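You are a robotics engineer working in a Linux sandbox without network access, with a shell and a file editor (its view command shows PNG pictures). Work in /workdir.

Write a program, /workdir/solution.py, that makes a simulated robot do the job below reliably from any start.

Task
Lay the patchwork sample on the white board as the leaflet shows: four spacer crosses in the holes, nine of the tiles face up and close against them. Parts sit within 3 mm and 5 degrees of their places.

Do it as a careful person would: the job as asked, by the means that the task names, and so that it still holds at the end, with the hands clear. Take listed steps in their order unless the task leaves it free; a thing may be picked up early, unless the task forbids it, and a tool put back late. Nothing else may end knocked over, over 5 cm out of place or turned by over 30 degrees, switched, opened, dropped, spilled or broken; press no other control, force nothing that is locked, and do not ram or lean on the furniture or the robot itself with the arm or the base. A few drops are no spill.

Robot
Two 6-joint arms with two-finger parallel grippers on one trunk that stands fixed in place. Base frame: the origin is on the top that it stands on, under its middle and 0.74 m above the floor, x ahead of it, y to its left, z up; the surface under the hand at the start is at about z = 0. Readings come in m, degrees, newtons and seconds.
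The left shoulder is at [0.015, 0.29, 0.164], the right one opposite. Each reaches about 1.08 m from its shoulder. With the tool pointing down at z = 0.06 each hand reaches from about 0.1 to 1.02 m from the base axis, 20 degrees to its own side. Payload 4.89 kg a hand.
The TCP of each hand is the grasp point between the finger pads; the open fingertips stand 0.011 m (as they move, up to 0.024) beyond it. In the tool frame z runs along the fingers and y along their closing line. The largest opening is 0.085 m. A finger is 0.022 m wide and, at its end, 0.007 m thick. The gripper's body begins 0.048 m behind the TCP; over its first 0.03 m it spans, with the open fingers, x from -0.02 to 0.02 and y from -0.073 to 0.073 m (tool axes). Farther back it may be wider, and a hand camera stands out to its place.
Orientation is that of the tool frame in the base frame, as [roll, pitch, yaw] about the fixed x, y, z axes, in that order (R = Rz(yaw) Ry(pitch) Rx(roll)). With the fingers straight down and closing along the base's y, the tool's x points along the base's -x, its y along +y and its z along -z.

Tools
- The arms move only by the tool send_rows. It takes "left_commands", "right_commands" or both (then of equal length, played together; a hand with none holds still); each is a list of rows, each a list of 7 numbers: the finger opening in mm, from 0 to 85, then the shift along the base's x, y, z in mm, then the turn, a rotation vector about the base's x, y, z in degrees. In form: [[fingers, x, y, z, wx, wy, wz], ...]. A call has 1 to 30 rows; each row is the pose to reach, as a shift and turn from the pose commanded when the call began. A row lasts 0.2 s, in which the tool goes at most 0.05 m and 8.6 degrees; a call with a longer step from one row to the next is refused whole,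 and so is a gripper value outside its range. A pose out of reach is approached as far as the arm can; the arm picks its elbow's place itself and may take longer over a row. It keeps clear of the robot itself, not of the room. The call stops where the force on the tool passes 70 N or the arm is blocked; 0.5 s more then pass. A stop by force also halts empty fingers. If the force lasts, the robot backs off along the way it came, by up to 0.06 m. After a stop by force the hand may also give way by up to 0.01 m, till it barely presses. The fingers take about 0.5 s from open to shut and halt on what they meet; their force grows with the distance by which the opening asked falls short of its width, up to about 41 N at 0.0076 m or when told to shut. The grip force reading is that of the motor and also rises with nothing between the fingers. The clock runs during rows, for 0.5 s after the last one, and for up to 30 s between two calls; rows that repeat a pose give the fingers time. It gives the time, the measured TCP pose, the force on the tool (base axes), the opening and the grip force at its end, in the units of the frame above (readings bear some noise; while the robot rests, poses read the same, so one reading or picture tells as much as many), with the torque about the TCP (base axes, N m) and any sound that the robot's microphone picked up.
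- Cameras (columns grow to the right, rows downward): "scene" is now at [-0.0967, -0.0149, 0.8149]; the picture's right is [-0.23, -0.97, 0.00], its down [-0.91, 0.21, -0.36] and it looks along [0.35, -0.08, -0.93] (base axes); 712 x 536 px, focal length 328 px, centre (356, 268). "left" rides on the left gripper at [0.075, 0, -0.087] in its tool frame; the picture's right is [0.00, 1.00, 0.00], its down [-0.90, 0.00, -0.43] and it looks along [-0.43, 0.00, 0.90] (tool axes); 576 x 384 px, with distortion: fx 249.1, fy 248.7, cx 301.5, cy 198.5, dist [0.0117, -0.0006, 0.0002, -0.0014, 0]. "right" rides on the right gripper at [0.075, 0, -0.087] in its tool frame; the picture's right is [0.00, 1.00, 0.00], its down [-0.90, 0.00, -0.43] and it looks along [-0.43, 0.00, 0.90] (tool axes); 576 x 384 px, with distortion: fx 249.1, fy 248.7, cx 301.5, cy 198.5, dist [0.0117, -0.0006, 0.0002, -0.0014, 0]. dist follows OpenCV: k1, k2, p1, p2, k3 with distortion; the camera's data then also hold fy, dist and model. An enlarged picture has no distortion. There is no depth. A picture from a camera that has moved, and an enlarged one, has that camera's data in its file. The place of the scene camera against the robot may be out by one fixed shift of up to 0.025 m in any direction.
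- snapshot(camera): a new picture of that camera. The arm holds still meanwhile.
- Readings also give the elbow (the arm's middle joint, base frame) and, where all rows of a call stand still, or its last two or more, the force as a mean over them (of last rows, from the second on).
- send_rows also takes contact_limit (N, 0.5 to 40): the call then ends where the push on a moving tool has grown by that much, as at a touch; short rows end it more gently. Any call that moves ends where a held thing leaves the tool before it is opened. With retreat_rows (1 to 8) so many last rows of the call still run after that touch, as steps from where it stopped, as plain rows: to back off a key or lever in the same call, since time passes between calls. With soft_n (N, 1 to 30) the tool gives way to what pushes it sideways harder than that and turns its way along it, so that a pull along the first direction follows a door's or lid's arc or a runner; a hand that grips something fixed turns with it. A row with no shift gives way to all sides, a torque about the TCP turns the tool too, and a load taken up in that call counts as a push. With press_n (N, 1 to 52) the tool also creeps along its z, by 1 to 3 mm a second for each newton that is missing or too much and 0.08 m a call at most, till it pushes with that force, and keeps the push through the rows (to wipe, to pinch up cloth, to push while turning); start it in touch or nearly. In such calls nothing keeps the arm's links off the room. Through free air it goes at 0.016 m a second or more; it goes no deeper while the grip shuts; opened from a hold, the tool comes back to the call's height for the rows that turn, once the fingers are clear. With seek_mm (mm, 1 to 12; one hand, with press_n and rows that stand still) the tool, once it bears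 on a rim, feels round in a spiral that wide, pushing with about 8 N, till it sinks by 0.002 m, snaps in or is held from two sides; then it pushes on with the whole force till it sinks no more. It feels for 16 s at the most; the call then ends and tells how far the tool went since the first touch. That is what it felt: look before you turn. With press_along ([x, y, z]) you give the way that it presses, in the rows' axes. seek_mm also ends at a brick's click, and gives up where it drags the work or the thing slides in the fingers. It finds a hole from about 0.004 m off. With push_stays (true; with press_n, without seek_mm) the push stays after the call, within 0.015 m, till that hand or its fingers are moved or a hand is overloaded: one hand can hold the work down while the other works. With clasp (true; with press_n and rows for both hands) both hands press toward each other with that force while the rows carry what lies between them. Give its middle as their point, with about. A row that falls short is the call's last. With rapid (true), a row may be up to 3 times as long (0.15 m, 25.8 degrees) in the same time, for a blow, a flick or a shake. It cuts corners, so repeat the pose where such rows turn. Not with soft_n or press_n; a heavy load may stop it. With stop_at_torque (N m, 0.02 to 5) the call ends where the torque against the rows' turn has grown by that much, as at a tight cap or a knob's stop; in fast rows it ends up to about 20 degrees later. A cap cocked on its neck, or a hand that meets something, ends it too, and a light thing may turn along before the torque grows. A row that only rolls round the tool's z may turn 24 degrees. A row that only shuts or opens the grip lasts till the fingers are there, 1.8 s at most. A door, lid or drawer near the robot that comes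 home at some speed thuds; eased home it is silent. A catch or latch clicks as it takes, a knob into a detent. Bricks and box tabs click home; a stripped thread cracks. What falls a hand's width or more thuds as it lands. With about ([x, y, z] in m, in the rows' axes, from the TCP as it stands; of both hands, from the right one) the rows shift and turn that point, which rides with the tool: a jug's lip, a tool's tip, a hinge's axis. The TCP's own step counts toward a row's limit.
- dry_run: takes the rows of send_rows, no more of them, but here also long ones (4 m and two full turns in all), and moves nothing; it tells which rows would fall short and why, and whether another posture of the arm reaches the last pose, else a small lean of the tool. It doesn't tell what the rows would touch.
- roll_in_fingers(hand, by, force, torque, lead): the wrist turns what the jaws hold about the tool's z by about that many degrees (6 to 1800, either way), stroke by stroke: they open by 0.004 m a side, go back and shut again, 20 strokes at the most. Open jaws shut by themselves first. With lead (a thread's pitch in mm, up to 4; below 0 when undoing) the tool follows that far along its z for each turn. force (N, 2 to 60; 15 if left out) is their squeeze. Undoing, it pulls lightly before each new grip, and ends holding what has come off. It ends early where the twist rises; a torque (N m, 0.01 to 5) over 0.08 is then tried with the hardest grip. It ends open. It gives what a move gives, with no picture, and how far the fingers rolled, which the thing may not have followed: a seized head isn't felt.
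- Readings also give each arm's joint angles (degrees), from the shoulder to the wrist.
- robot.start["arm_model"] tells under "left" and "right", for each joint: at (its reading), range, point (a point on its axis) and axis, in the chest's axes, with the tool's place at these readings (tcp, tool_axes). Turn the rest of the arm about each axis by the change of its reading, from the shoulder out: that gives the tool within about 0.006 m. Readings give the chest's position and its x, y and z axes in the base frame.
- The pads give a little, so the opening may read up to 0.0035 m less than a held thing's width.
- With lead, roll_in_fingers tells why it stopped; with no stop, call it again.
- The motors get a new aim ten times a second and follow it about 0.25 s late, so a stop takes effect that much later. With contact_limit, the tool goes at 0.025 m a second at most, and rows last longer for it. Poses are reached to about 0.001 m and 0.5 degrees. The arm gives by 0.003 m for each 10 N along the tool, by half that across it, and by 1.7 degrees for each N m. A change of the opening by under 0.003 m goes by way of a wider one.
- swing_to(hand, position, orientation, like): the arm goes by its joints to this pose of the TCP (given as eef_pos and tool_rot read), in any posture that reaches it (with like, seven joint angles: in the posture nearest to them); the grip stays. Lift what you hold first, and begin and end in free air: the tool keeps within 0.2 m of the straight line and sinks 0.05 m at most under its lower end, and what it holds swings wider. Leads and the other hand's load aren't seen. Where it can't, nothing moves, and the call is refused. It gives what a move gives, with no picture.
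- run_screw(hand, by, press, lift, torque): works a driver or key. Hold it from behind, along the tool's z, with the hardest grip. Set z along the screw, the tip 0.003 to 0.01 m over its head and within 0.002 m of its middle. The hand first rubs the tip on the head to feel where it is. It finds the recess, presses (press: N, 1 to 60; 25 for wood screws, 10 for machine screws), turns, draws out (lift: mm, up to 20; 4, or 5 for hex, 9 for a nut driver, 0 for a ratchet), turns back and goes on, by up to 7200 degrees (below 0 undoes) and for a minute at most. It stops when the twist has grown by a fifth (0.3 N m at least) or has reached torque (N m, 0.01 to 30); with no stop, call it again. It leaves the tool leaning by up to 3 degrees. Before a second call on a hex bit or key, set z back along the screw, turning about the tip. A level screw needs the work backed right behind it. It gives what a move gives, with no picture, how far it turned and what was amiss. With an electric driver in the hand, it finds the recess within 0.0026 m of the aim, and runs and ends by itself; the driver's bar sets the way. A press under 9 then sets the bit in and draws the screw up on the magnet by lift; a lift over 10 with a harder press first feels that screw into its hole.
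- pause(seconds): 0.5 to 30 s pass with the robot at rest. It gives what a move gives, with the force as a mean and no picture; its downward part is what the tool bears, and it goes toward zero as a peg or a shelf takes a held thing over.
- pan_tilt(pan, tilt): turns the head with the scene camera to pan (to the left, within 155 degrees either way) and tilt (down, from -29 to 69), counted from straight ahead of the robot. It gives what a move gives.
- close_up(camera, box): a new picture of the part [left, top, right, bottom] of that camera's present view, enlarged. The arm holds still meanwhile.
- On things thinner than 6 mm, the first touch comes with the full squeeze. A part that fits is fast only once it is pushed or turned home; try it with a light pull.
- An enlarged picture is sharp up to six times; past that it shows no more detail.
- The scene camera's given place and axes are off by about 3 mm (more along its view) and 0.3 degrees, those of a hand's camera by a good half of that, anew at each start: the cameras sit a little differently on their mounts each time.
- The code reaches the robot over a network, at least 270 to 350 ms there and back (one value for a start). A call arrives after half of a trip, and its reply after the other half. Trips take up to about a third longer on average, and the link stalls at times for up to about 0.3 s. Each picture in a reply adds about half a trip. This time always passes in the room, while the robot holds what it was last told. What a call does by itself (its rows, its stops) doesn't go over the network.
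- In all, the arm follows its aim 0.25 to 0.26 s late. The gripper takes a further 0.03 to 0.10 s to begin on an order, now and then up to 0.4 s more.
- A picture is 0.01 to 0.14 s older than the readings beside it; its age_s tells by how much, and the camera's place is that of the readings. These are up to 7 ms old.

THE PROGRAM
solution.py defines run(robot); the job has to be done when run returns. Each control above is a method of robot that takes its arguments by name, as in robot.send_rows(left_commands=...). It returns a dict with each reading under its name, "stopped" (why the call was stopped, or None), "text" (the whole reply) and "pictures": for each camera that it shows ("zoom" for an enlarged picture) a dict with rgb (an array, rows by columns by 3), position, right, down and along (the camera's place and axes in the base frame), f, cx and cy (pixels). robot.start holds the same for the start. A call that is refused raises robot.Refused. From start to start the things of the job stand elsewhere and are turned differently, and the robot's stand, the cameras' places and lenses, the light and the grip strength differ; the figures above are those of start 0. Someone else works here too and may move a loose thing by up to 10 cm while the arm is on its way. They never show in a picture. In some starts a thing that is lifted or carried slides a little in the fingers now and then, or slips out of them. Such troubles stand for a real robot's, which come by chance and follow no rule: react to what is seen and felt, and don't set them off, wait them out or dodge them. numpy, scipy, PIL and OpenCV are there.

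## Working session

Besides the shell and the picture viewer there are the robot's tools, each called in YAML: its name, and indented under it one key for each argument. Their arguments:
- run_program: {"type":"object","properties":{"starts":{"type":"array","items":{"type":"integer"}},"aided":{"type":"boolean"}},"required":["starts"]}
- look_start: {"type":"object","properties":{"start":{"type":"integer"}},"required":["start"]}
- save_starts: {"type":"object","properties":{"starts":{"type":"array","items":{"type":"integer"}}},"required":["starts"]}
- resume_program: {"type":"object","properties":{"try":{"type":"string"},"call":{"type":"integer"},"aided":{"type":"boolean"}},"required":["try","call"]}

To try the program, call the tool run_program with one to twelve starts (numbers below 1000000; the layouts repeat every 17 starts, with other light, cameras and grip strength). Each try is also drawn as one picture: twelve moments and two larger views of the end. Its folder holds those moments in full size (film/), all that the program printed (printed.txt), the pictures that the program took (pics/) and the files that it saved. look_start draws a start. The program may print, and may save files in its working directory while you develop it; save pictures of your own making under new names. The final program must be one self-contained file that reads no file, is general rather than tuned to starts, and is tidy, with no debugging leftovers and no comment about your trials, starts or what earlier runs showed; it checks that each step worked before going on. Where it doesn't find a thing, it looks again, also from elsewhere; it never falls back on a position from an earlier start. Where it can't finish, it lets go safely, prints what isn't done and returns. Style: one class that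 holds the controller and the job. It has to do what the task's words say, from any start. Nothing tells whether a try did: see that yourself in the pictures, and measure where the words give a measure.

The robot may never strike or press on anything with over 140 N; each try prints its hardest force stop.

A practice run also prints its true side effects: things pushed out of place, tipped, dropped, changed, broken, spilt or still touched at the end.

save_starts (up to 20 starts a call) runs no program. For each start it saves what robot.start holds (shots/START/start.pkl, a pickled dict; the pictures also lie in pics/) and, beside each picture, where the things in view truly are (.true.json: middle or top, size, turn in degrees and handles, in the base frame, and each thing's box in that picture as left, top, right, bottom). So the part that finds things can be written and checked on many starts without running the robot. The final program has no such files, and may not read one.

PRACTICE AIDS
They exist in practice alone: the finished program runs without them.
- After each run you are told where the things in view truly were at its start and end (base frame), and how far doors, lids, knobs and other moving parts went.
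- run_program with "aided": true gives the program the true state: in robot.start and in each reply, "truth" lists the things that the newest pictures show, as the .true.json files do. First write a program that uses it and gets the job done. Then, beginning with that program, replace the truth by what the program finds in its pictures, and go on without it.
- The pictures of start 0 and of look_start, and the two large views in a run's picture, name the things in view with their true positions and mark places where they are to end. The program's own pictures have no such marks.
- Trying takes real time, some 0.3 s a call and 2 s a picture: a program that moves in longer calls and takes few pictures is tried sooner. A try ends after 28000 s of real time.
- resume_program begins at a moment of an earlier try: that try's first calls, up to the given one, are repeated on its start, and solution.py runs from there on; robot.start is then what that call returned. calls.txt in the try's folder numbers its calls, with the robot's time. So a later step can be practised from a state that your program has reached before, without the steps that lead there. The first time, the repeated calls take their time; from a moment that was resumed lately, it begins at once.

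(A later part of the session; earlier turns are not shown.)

View /workdir/view/fin021.png

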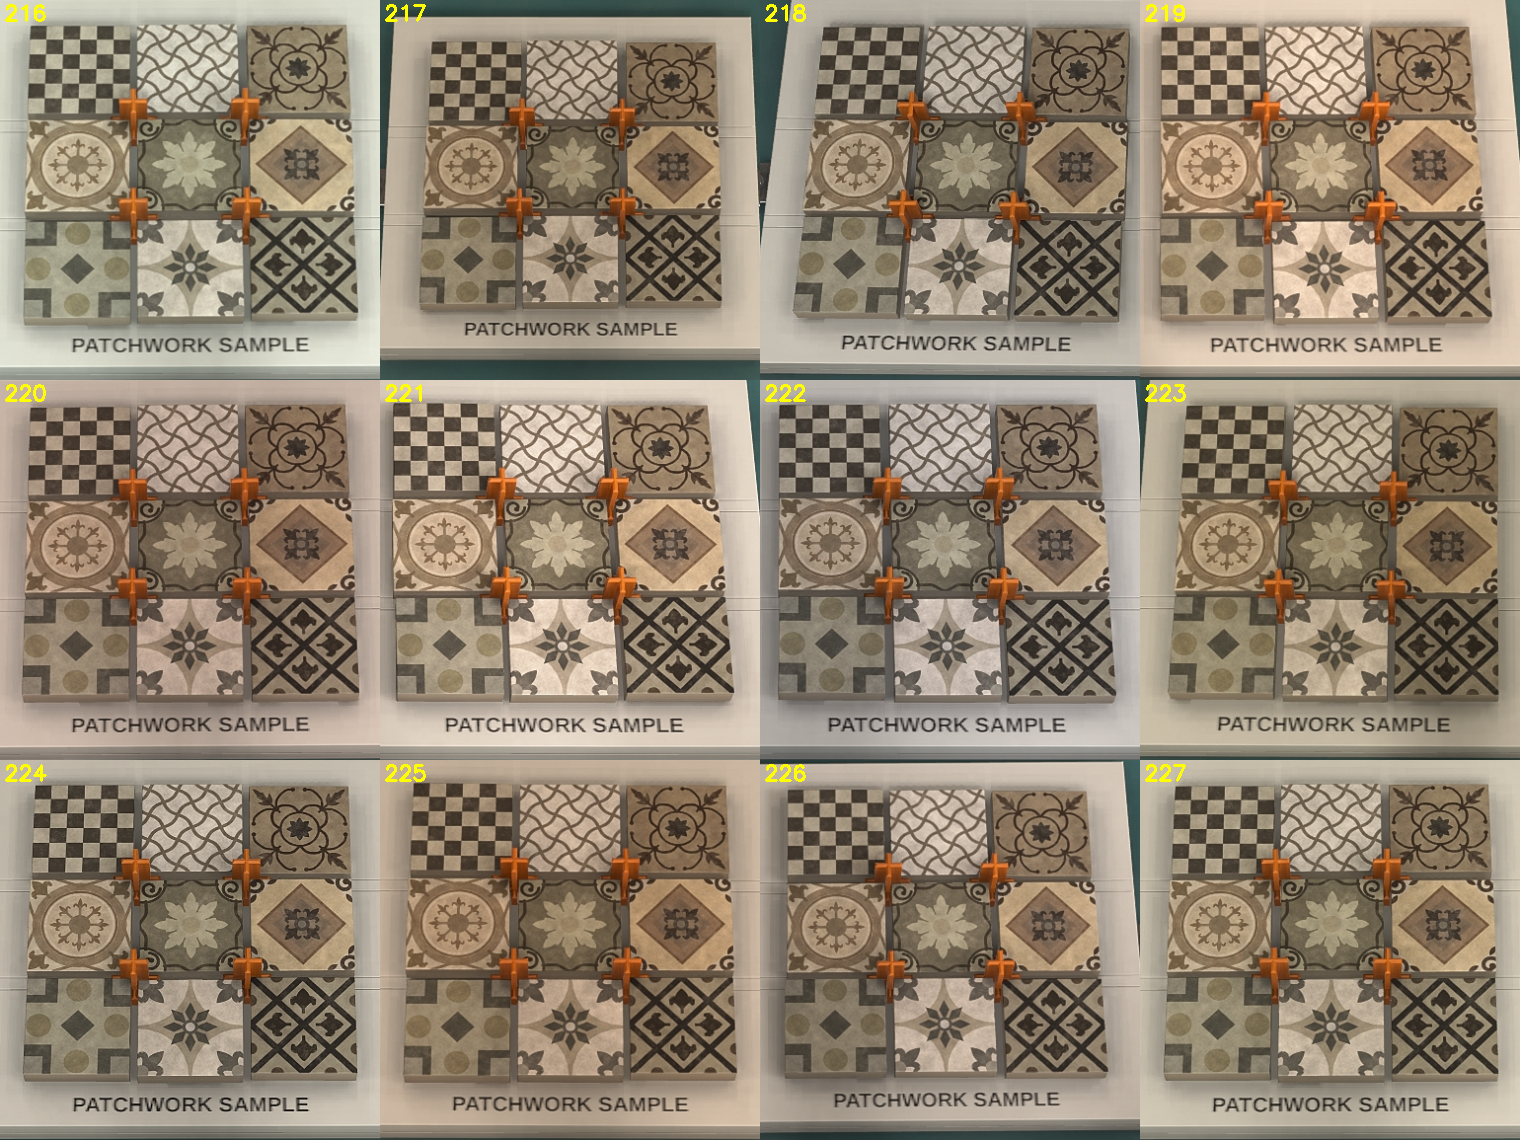

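```bash
cd /workdir
cat dev/p2_vision.py
```

```text
# ---------------------------------------------------------------- pictures
# A view holds rgb, f, centre and the camera's pose, whose axes are right, down and along.

def camera_pose(picture):
    axes = np.array([picture["right"], picture["down"], picture["along"]]).T
    return frame(picture["position"], Rotation.from_matrix(axes).as_rotvec())


def project(view, points):
    local = (np.asarray(points) - view.pose[:3, 3]) @ view.pose[:3, :3]
    return local[..., :2] / np.maximum(local[..., 2:], 1e-3) * view.f + view.centre


def level_hit(view, pixels, z):
    """Where the rays through these pixels meet the level z."""
    rays = np.insert((np.asarray(pixels) - view.centre) / view.f, 2, 1.0, -1) @ view.pose[:3, :3].T
    return view.pose[:3, 3] + rays * (z - view.pose[2, 3]) / rays[..., 2:]


def inside(view, pixels):
    return ((pixels > 1) & (pixels < np.array(view.rgb.shape[1::-1]) - 2)).all(-1)


def sample(view, image, points):
    """The image under a table of points; NaN outside the picture."""
    return cv2.remap(image, project(view, points).astype(np.float32), None, cv2.INTER_LINEAR,
                     borderValue=(np.nan,) * 3)


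def pixel_size(view, place):
    return np.linalg.norm(place - view.pose[:3, 3]) / view.f


def smoothed(view, image, place, width):
    """The image blurred over a width that is measured at a place in the room."""
    return cv2.GaussianBlur(image, (0, 0), max(width / pixel_size(view, place), 0.5))


def lattice(half_x, half_y, step):
    """A table of points round the origin: x grows by row, y by column."""
    x, y = (np.arange(-round(half / step), round(half / step) + 1) * step for half in (half_x, half_y))
    return np.dstack(np.broadcast_arrays(x[:, None], y, 0.0))


TABLE = lattice(0.37, 0.62, 0.002) + (0.25, 0, 0)
# Levels of redness: the table is less red than GREEN, the board than PALE, and all but a cross than ORANGE.
# An overexposed cross is still redder than GLARE.
GREEN, PALE, GLARE, ORANGE = -0.15, 0.2, 0.3, 0.43
# How a held part may have slid between the pads, in the tool's axes.
SLIDES = np.array([frame((x / 1000, 0, z / 1000), (0, turn * DEG, 0))
                   for x in range(-10, 11, 2) for z in range(-4, 11, 2) for turn in range(-24, 25, 6)])


def redness(rgb):
    return np.log((rgb[..., 0] + 4) / (rgb[..., 1] + 4))


# ---------------------------------------------------------------- board and signs
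# An outline is a list of rectangles: middle, half sizes, and the width of the
# contrasting band along the edge, which is negative where the inside is the darker side.

HOLE_OUTLINE = [(0, 0, HOLE / 2, HOLE / 2, -0.003)]
BOARD_OUTLINE = [(0, 0, BOARD_HALF, BOARD_HALF, 0.02)] + [
    (a * PITCH / 2, b * PITCH / 2, HOLE / 2, HOLE / 2, -0.003) for a, b in CORNERS]
LEAFLET_OUTLINE = [(LEAFLET[1] / 2, 0, LEAFLET[1] / 2, LEAFLET[0] / 2, 0.008)]
LEAFLET_PRINT = lattice(LEAFLET[1] / 2 - 0.02, LEAFLET[0] / 2, 0.01) + (LEAFLET[1] / 2, 0, 0)
CARD_OUTLINE = [(CARD[1] / 2, 0, CARD[1] / 2, CARD[0] / 2, 0.007)] + [
    (CARD_MIDDLE + a * CARD_PITCH, b * CARD_PITCH, CARD_CELL / 2, CARD_CELL / 2, -0.0018) for a, b in SLOTS]


def edge_points(outline, band, spacing):
    """Pairs of points across the edges: those on the bright side, and those on the dark side."""
    bright, dark = [], []
    for *middle, half_x, half_y, widest in outline:
        inward = np.clip(widest, -band, band)
        for normal in np.array(EDGES):
            depth, length = (half_x, half_y) if normal[0] else (half_y, half_x)
            count = int(np.clip(2 * length / spacing, 2, 24))
            edge = middle + normal * depth + np.outer(np.linspace(-0.8, 0.8, count) * length, normal[::-1])
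            bright.append(edge - normal * inward)
            dark.append(edge + normal * inward)
    return [np.insert(np.vstack(points), 2, 0.0, 1) for points in (bright, dark)]


def fit_outline(view, outline, poses, bands, freedom):
    """The pose that best fits an outline, searched from coarse to fine, and its contrast.

    freedom scales the random shifts and turns (base axes) with the width of the band.
    """
    random = np.random.default_rng(0)
    for band in np.geomspace(*bands, 14):
        red = smoothed(view, view.rgb[..., 0], poses[:, :3, 3].mean(0), band / 3)
        pairs = edge_points(outline, band, 4 * band)
        scores = []
        for part in np.array_split(poses, 1 + len(poses) // 4000):
            bright, dark = (sample(view, red, carried(part, points)) for points in pairs)
            scores.append((np.sqrt(np.fmax(bright - dark, 0) + 9) - 3).mean(1))
        scores = np.concatenate(scores)
        best = poses[np.argsort(-scores)[:25]]
        poses = np.repeat(best, 40, 0)
        changes = random.normal(size=(len(poses), 6)) * freedom * band / 3
        changes[::40] = 0
        poses[:, :3, 3] += changes[:, :3]
        poses[:, :3, :3] = Rotation.from_rotvec(changes[:, 3:]).as_matrix() @ poses[:, :3, :3]
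    return best[0], scores.max()


def pose_grid(xs, ys, z, yaws, lean=0.0):
    turns = np.array([spun(yaw) @ frame(rotvec=(0, -lean, 0)) for yaw in yaws])
    poses = np.tile(turns, (len(xs), len(ys), 1, 1, 1))
    poses[..., 0, 3], poses[..., 1, 3], poses[..., 2, 3] = xs[:, None, None], ys[:, None], z
    return poses.reshape(-1, 4, 4)


def find_board(view, middle, reach):
    poses = pose_grid(middle[0] + np.arange(-reach, reach, 0.008), middle[1] + np.arange(-reach, reach, 0.008),
                      BOARD_Z, np.arange(-40, 41, 5) * DEG)
    return fit_outline(view, BOARD_OUTLINE, poses, (0.012, 0.0008), [1, 1, 3, 0, 0, 8])


def find_sign(view, outline):
    poses = pose_grid(np.arange(0.35, 0.68, 0.006), np.arange(-0.55, 0.55, 0.006), 0.01,
                      np.arange(-36, 37, 4) * DEG, np.pi / 2 - SIGN_LEAN)
    return fit_outline(view, outline, poses, (0.007, 0.002), [1, 1, 0.5, 0, 0, 8])


def find_holes(view, board, reach):
    """The pixels of the four holes of a board that lies within reach of the given pose."""
    span = np.arange(-reach, reach, 0.002)
    poses = pose_grid(board[0, 3] + span, board[1, 3] + span, BOARD_Z, [heading(board)])
    board = fit_outline(view, BOARD_OUTLINE[1:], poses, (0.003, 0.0005), [1, 1, 4, 0, 0, 15])[0]
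    fits = [fit_outline(view, HOLE_OUTLINE, hole_pose(board, corner)[None], (0.0008, 0.0002), [1, 1, 0, 0, 0, 0])
            for corner in CORNERS]
    return project(view, [pose[:3, 3] for pose, _ in fits])


def fit_mounts(mounts, board, sightings):
    """The cameras' mounts and the board's pose that explain sightings of the holes, and the error left."""
    def solution(x):
        changes = dict(zip(HANDS, x[3:].reshape(2, 2, 3)))
        return {hand: mounts[hand] @ frame(*changes[hand]) for hand in HANDS}, moved(board @ spun(x[2]), (*x[:2], 0))

    def errors(x):
        cameras, place = solution(x)
        holes = np.array([hole_pose(place, corner)[:3, 3] for corner in CORNERS])
        offsets = [level_hit(SimpleNamespace(pose=tool @ cameras[hand], f=view.f, centre=view.centre), pixels, BOARD_Z)
                   - holes for hand, tool, view, pixels in sightings]
        return np.r_[np.ravel(offsets), x[3:] * 0.02] * 1000

    fit = least_squares(errors, np.zeros(15), loss="soft_l1", f_scale=0.15, x_scale=0.001)
    return *solution(fit.x), np.percentile(np.abs(fit.fun), 90) / 1000


# ---------------------------------------------------------------- tiles

FACE_STEP = 0.00025
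FACE = lattice(TILE / 2, TILE / 2, FACE_STEP)
TILE_CORNERS = SIGNS * (TILE, TILE, TILE_THICK) / 2 - UP * TILE_THICK / 2
TILE_POINTS = np.vstack([FACE[::8, ::8].reshape(-1, 3), TILE_CORNERS])
TILE_FLAT = [np.eye(4)]
TILE_LEANS = [spun(yaw * DEG) @ frame(rotvec=(0, tilt * DEG, 0)) for tilt in (18, 32, 45) for yaw in range(0, 360, 30)]


def texture(patch, width):
    """The pattern in a patch of a face, free of brightness and soft shadows; width is in samples."""
    patch = np.nan_to_num(patch, nan=np.nanmean(patch) if np.isfinite(patch).any() else 0.0)
    detail = cv2.GaussianBlur(patch, (0, 0), width) - cv2.GaussianBlur(patch, (0, 0), 12)
    return detail / (detail.std() + 0.1)


def relief(image):
    """The fine pattern of an image at an even contrast, whatever the light and shade."""
    levels = np.log(np.nan_to_num(image) + 8)
    detail = levels - cv2.GaussianBlur(levels, (0, 0), 2.5)
    return detail / np.sqrt(cv2.GaussianBlur(detail ** 2, (0, 0), 4) + 0.0001)


def match_faces(view, faces, middle, reach, tilt):
    """For each face, the best likeness in the picture at this tilt and within reach of middle, and the pose."""
    step = 5 * FACE_STEP
    grey = smoothed(view, view.rgb.mean(2), middle, 0.7 * step)
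    small = {slot: relief(cv2.GaussianBlur(face, (0, 0), 3.5)[4:-4:5, 4:-4:5])[1:-1, 1:-1]
             for slot, face in faces.items()}
    small = {slot: (face - face.mean()) / face.std() / face.size for slot, face in small.items()}
    points = lattice(reach + TILE / 2, reach + TILE / 2, step)
    sight = middle - view.pose[:3, 3]
    flatten = np.eye(3) - np.outer(sight, UP) / sight[2]
    best = {slot: (-1.0, None) for slot in faces}
    for yaw in np.arange(0, 180, 5) * DEG:
        turned = tilt @ spun(yaw)
        places = middle + points @ (flatten @ turned[:3, :3]).T
        plan = relief(sample(view, grey, places))
        for slot, face in small.items():
            _, score, _, (column, row) = cv2.minMaxLoc(cv2.matchTemplate(plan, face, cv2.TM_CCORR))
            if score > best[slot][0]:
                best[slot] = score, moved(turned, places[row + len(face) // 2, column + len(face) // 2])
    return best


def fit_face(view, face, pose, level=False):
    """Refines a tile's pose; also gives the correlation of picture and face."""
    points, face = FACE[4:-4:2, 4:-4:2], cv2.GaussianBlur(face, (0, 0), 1)[4:-4:2, 4:-4:2]
    grey = smoothed(view, view.rgb.mean(2), pose[:3, 3], FACE_STEP)
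    steps = np.diag([0.0002, 0.0002, 0.0005, 0.01, 0.01, 0.01])[[0, 1, 5] if level else slice(None)]

    def seen(change, width):
        return texture(sample(view, grey, carried(pose @ frame(change[:3], change[3:]), points)), width).ravel()

    for width in (3.5, 3.5, 3.5, 3.5, 2, 2, 2, 1, 1, 1):
        wanted, now = texture(face, width).ravel(), seen(np.zeros(6), width)
        slopes = np.array([seen(step, width) - seen(-step, width) for step in steps]) / 2
        weighted = slopes / (1 + 2 * (wanted - now) ** 2)
        change = np.linalg.solve(weighted @ slopes.T + 0.1 * np.eye(len(steps)), weighted @ (wanted - now)) @ steps
        pose = pose @ frame(change[:3], change[3:])
    blur = max(pixel_size(view, pose[:3, 3]) / 0.0006, 1)
    return pose, np.mean(texture(face, blur).ravel() * seen(np.zeros(6), 1))


def likeliest(view, face, poses):
    """The one of these poses at which the picture is most like a face."""
    coarse = np.s_[8:-8:6, 8:-8:6]
    grey = smoothed(view, view.rgb.mean(2), poses[0, :3, 3], 3 * FACE_STEP)
    patches = np.nan_to_num(sample(view, grey, carried(poses, FACE[coarse].reshape(-1, 3))))
    wanted = cv2.GaussianBlur(face, (0, 0), 3)[coarse].ravel()
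    return poses[np.argmax(patches @ (wanted - wanted.mean()) / (patches.std(1) + 1))]


def new_tile(slot, pose):
    return SimpleNamespace(name=f"{NAMES[slot]} tile", slot=slot, pose=pose, points=TILE_POINTS,
                           corners=TILE_CORNERS, grasps=tile_grasps, slacks=(0.012, 0.006))


def underside(part, pose):
    return carried(pose, part.points)[:, 2].min()


def tile_grasps(tile):
    """The holds on two sides of a tile, with the fingertips just off the ground."""
    styles = [(0, 0), (10, 0), (20, 0), (30, 0), (40, 0), (0, 0.016), (15, 0.012), (30, 0.012), (45, 0.011)]
    styles += [(-lean, -back) for lean, back in styles[1:]]
    for turned, (lean, back) in itertools.product(quarter_turns(tile), styles):
        tips = (-back, 0, 0.003 + FINGER_HALF * abs(np.sin(lean * DEG)) - TILE_THICK)
        yield Grasp(pinch(turned, tips, 0, lean * DEG, TILE), TILE, abs(lean) / 10 + abs(back) * 200, True)


# ---------------------------------------------------------------- crosses

CROSS_EDGES = np.concatenate([CROSS_SECTIONS, CROSS_SECTIONS[1:, :, (1, 0, 2)]])[:, :, None] * SIGNS[1::2]
CROSS_CORNERS = CROSS_EDGES.reshape(5, 12, 3)
CROSS_POINTS = np.linspace(CROSS_EDGES[:, :2], CROSS_EDGES[:, 1:], 4).reshape(-1, 3)
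CROSS_MIDDLE = UP * CROSS_TOP / 2
HANDLE = np.array([[(x * 0.005, y * 0.005, z) for x, y in EDGES + [MIDDLE]] for z in (0.022, 0.027, 0.032)])


def lying(tilt, roll):
    """A cross that lies on its arms and its handle, with its middle over the origin."""
    pose = frame(rotvec=(0, tilt, 0)) @ spun(roll)
    return moved(pose, -carried(pose, CROSS_MIDDLE) * (1, 1, 0) - UP * carried(pose, CROSS_CORNERS)[..., 2].min())


# The ways a cross comes to rest: on the table, in a hole, on a tile, on the board or the stand.
LYING = [lying(101.3 * DEG, 45 * DEG), lying(104.7 * DEG, 0)]
LEVELS = (0, TILE_THICK, BOARD_Z, BOARD_Z + TILE_THICK)
UPRIGHT = [frame(UP * z) for z in (0, BOARD_Z - PEG, BOARD_Z)] + [frame(UP * z) @ lying(np.pi, 0) for z in LEVELS]
CROSS_RESTS = ([spun(yaw * DEG) @ pose for pose in UPRIGHT for yaw in range(0, 90, 10)]
               + [frame(UP * z, UP * yaw * DEG) @ pose for z in LEVELS for pose in LYING for yaw in range(0, 360, 15)])
# A cross may also lean against something.
CROSS_LEANS = [frame(UP * z, UP * yaw * DEG) @ lying(tilt * DEG, roll * DEG) for z in (0, BOARD_Z)
               for tilt in (25, 50, 75, 100, 125, 150) for roll in (0, 22, 45, 68) for yaw in range(0, 360, 15)]


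def apart(first, second):
    """The distance between the middles of two crosses."""
    return np.linalg.norm(carried(first, CROSS_MIDDLE) - carried(second, CROSS_MIDDLE))


def hull_distance(corners, pixels):
    """How far pixels lie outside the convex hull of the corners; negative inside."""
    hull = corners[cv2.convexHull(corners.astype(np.float32), returnPoints=False)[:, 0]]
    edges = np.roll(hull, -1, 0) - hull
    normals = edges[:, ::-1] * (1, -1) / np.linalg.norm(edges, axis=1)[:, None]
    return (pixels @ normals.T - (hull * normals).sum(1)).max(1)


def orange_outlines(view, level=ORANGE):
    """The outlines of the orange patches that are large enough to be crosses."""
    rgb = cv2.GaussianBlur(view.rgb, (0, 0), 0.7)
    levels = np.where(rgb[..., 0] > 0.95 * rgb[..., 0].max(), min(level, GLARE), level)
    orange = cv2.resize(redness(rgb) - levels, None, fx=2, fy=2) > 0
    outlines = []
    for contour in cv2.findContours(orange.astype(np.uint8), cv2.RETR_EXTERNAL, cv2.CHAIN_APPROX_NONE)[0]:
        pixels = contour[:, 0] / 2 - 0.25
        scale = pixel_size(view, level_hit(view, pixels.mean(0), BOARD_Z))
        if cv2.contourArea(contour) * (scale / 2) ** 2 > 0.00008:
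            count = max(160, int(len(pixels) * scale / 2 / 0.0006))
            outlines.append(pixels[np.linspace(0, len(pixels) - 1, count).astype(int)])
    return outlines


def outline_errors(view, pixels, cross):
    """How far the pixels lie outside a cross. The peg of one that stands in a hole does not show."""
    in_hole = cross[2, 2] > 0.95 and abs(cross[2, 3] + PEG - BOARD_Z) < 0.003
    shown = project(view, carried(cross, CROSS_CORNERS[int(in_hole):]))
    distances = [hull_distance(corners, pixels) for corners in shown]
    return np.min(distances, 0) * pixel_size(view, carried(cross, CROSS_MIDDLE))


def mean_error(errors):
    """Outline far outside a cross may belong to its neighbour, and so counts little."""
    return np.where(errors > 0, np.arcsinh(errors / 0.0003) * 0.0003, -errors).mean()


def fit_cross(view, pixels, cross, axes, freedom):
    """Fits a cross to its outline by shifts and turns of about the size of freedom, in the given axes."""
    pivot = moved(axes, carried(cross, CROSS_MIDDLE) - axes[:3, 3])
    held = np.linalg.inv(pivot) @ cross

    def posed(x):
        return pivot @ frame(*(x[:6] * freedom).reshape(2, 3)) @ held

    def misses(x):
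        return outline_errors(view, pixels, posed(x)) - x[6] * 0.0003

    best = least_squares(lambda x: np.r_[np.arcsinh(misses(x) / 0.0002) / 2, x], np.zeros(7), max_nfev=25).x
    return posed(best), mean_error(misses(best)) + abs(best[6]) * 0.00005


def find_cross(view, pixels, rests, freedom, doubt, guesses=()):
    """The resting cross that best explains an outline, and the mean error; doubt weighs against unlikely poses."""
    def rough_error(cross):
        errors = outline_errors(view, pixels, cross)
        shrinkage = np.clip(-np.median(errors), 0, 0.001)
        return mean_error(errors + shrinkage) + 0.2 * shrinkage + doubt(cross)

    middles, guesses = [(pixels.min(0) + pixels.max(0)) / 2], list(guesses)
    reach = max(pixels - middles[0], key=np.linalg.norm)
    crosses = np.linalg.norm(reach) * pixel_size(view, level_hit(view, middles[0], BOARD_Z)) / 0.018
    if crosses > 1.25:
        middles += [middles[0] + side * reach * (1 - 1 / crosses) for side in (-1, 1)]
    for cross, middle in itertools.product(rests, middles):
        centre = carried(cross, CROSS_MIDDLE)
        cross = moved(cross, level_hit(view, middle, centre[2]) - centre)
        corners = project(view, carried(cross, CROSS_CORNERS)).reshape(-1, 2)
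        ends = level_hit(view, [middle, (corners.min(0) + corners.max(0)) / 2], centre[2])
        guesses.append(moved(cross, ends[0] - ends[1]))
    fits = [fit_cross(view, pixels, cross, np.eye(4), freedom) for cross in sorted(guesses, key=rough_error)[:14]]
    return min(fits, key=lambda fit: fit[1] + doubt(fit[0]))


def set_down(view, cross):
    """A cross moved along the line of sight onto the nearest of the levels that can bear it."""
    middle = carried(cross, CROSS_MIDDLE)
    drop = min(np.array(LEVELS) - carried(cross, CROSS_POINTS)[:, 2].min(), key=abs)
    return moved(cross, level_hit(view, project(view, middle), middle[2] + drop) - middle)


def new_cross(pose):
    return SimpleNamespace(name="cross", slot=None, pose=pose, points=CROSS_POINTS,
                           corners=CROSS_CORNERS[:, ::11].reshape(-1, 3), grasps=cross_grasps,
                           slacks=(0.020, 0.012, 0.006))


def cross_grasps(cross):
    """The holds on a cross: by its handle or, only to take it to a free place, by its arms or its ends."""
    if cross[2, 2] > 0.3:
        for turned, lean, above in itertools.product(quarter_turns(cross), np.arange(-45, 46, 15), (0.002, 0.006)):
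            tips = UP * (ARMS_TOP + above + FINGER_HALF * abs(np.sin(lean * DEG)))
            yield Grasp(pinch(turned, tips, np.pi / 4, lean * DEG, 0.012), 0.012, abs(lean) / 10, True)
    if cross[2, 2] > 0.95:
        return
    corners = carried(cross, CROSS_CORNERS)
    x, y = cross[:2, 2] if cross[2, 2] > -0.99 else cross[:2, 0] + cross[:2, 1]
    along = frame((*cross[:2, 3], corners[..., 2].min())) @ spun(np.arctan2(y, x))
    if abs(cross[2, 2]) < 0.3:
        for yaw, lean in np.array([(0, 54), (0, 42), (0, 30), (0, 15), (0, 0), (180, 0)]) * DEG:
            tips = (0.0191 + FINGER_HALF * np.cos(lean), 0, 0.0015 + FINGER_HALF * np.sin(lean))
            yield Grasp(pinch(along, tips, yaw, -lean, 0.012), 0.012, 2 - 2 * lean, True)
    for (quarter, turned), lift in itertools.product(enumerate(quarter_turns(along)), (0, 0.006, 0.0105)):
        local = carried(np.linalg.inv(turned), corners)
        arms, across, width = local[(1, 3), :8].mean((0, 1)), local[..., 1], np.ptp(local[..., 1])
        level = max(0.0015, arms[2] - 0.012) + lift
        if lift and np.ptp(across[local[..., 2] > level + 0.003]) < width - 0.002:
            continue
        for lean, aside in itertools.product([0] if lift else np.arange(-30, 31, 15) * DEG, (0, -0.005, 0.005)):
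            high = level + FINGER_HALF * abs(np.sin(lean))
            tips = (arms[0] + aside + (arms[2] - high) * np.tan(lean), across.min() + width / 2, high)
            cost = 1 + 2 * (quarter % 2) + 6 * abs(lean) + 200 * abs(aside) + 400 * lift
            yield Grasp(pinch(turned, tips, 0, lean, width), width, cost, False)
```

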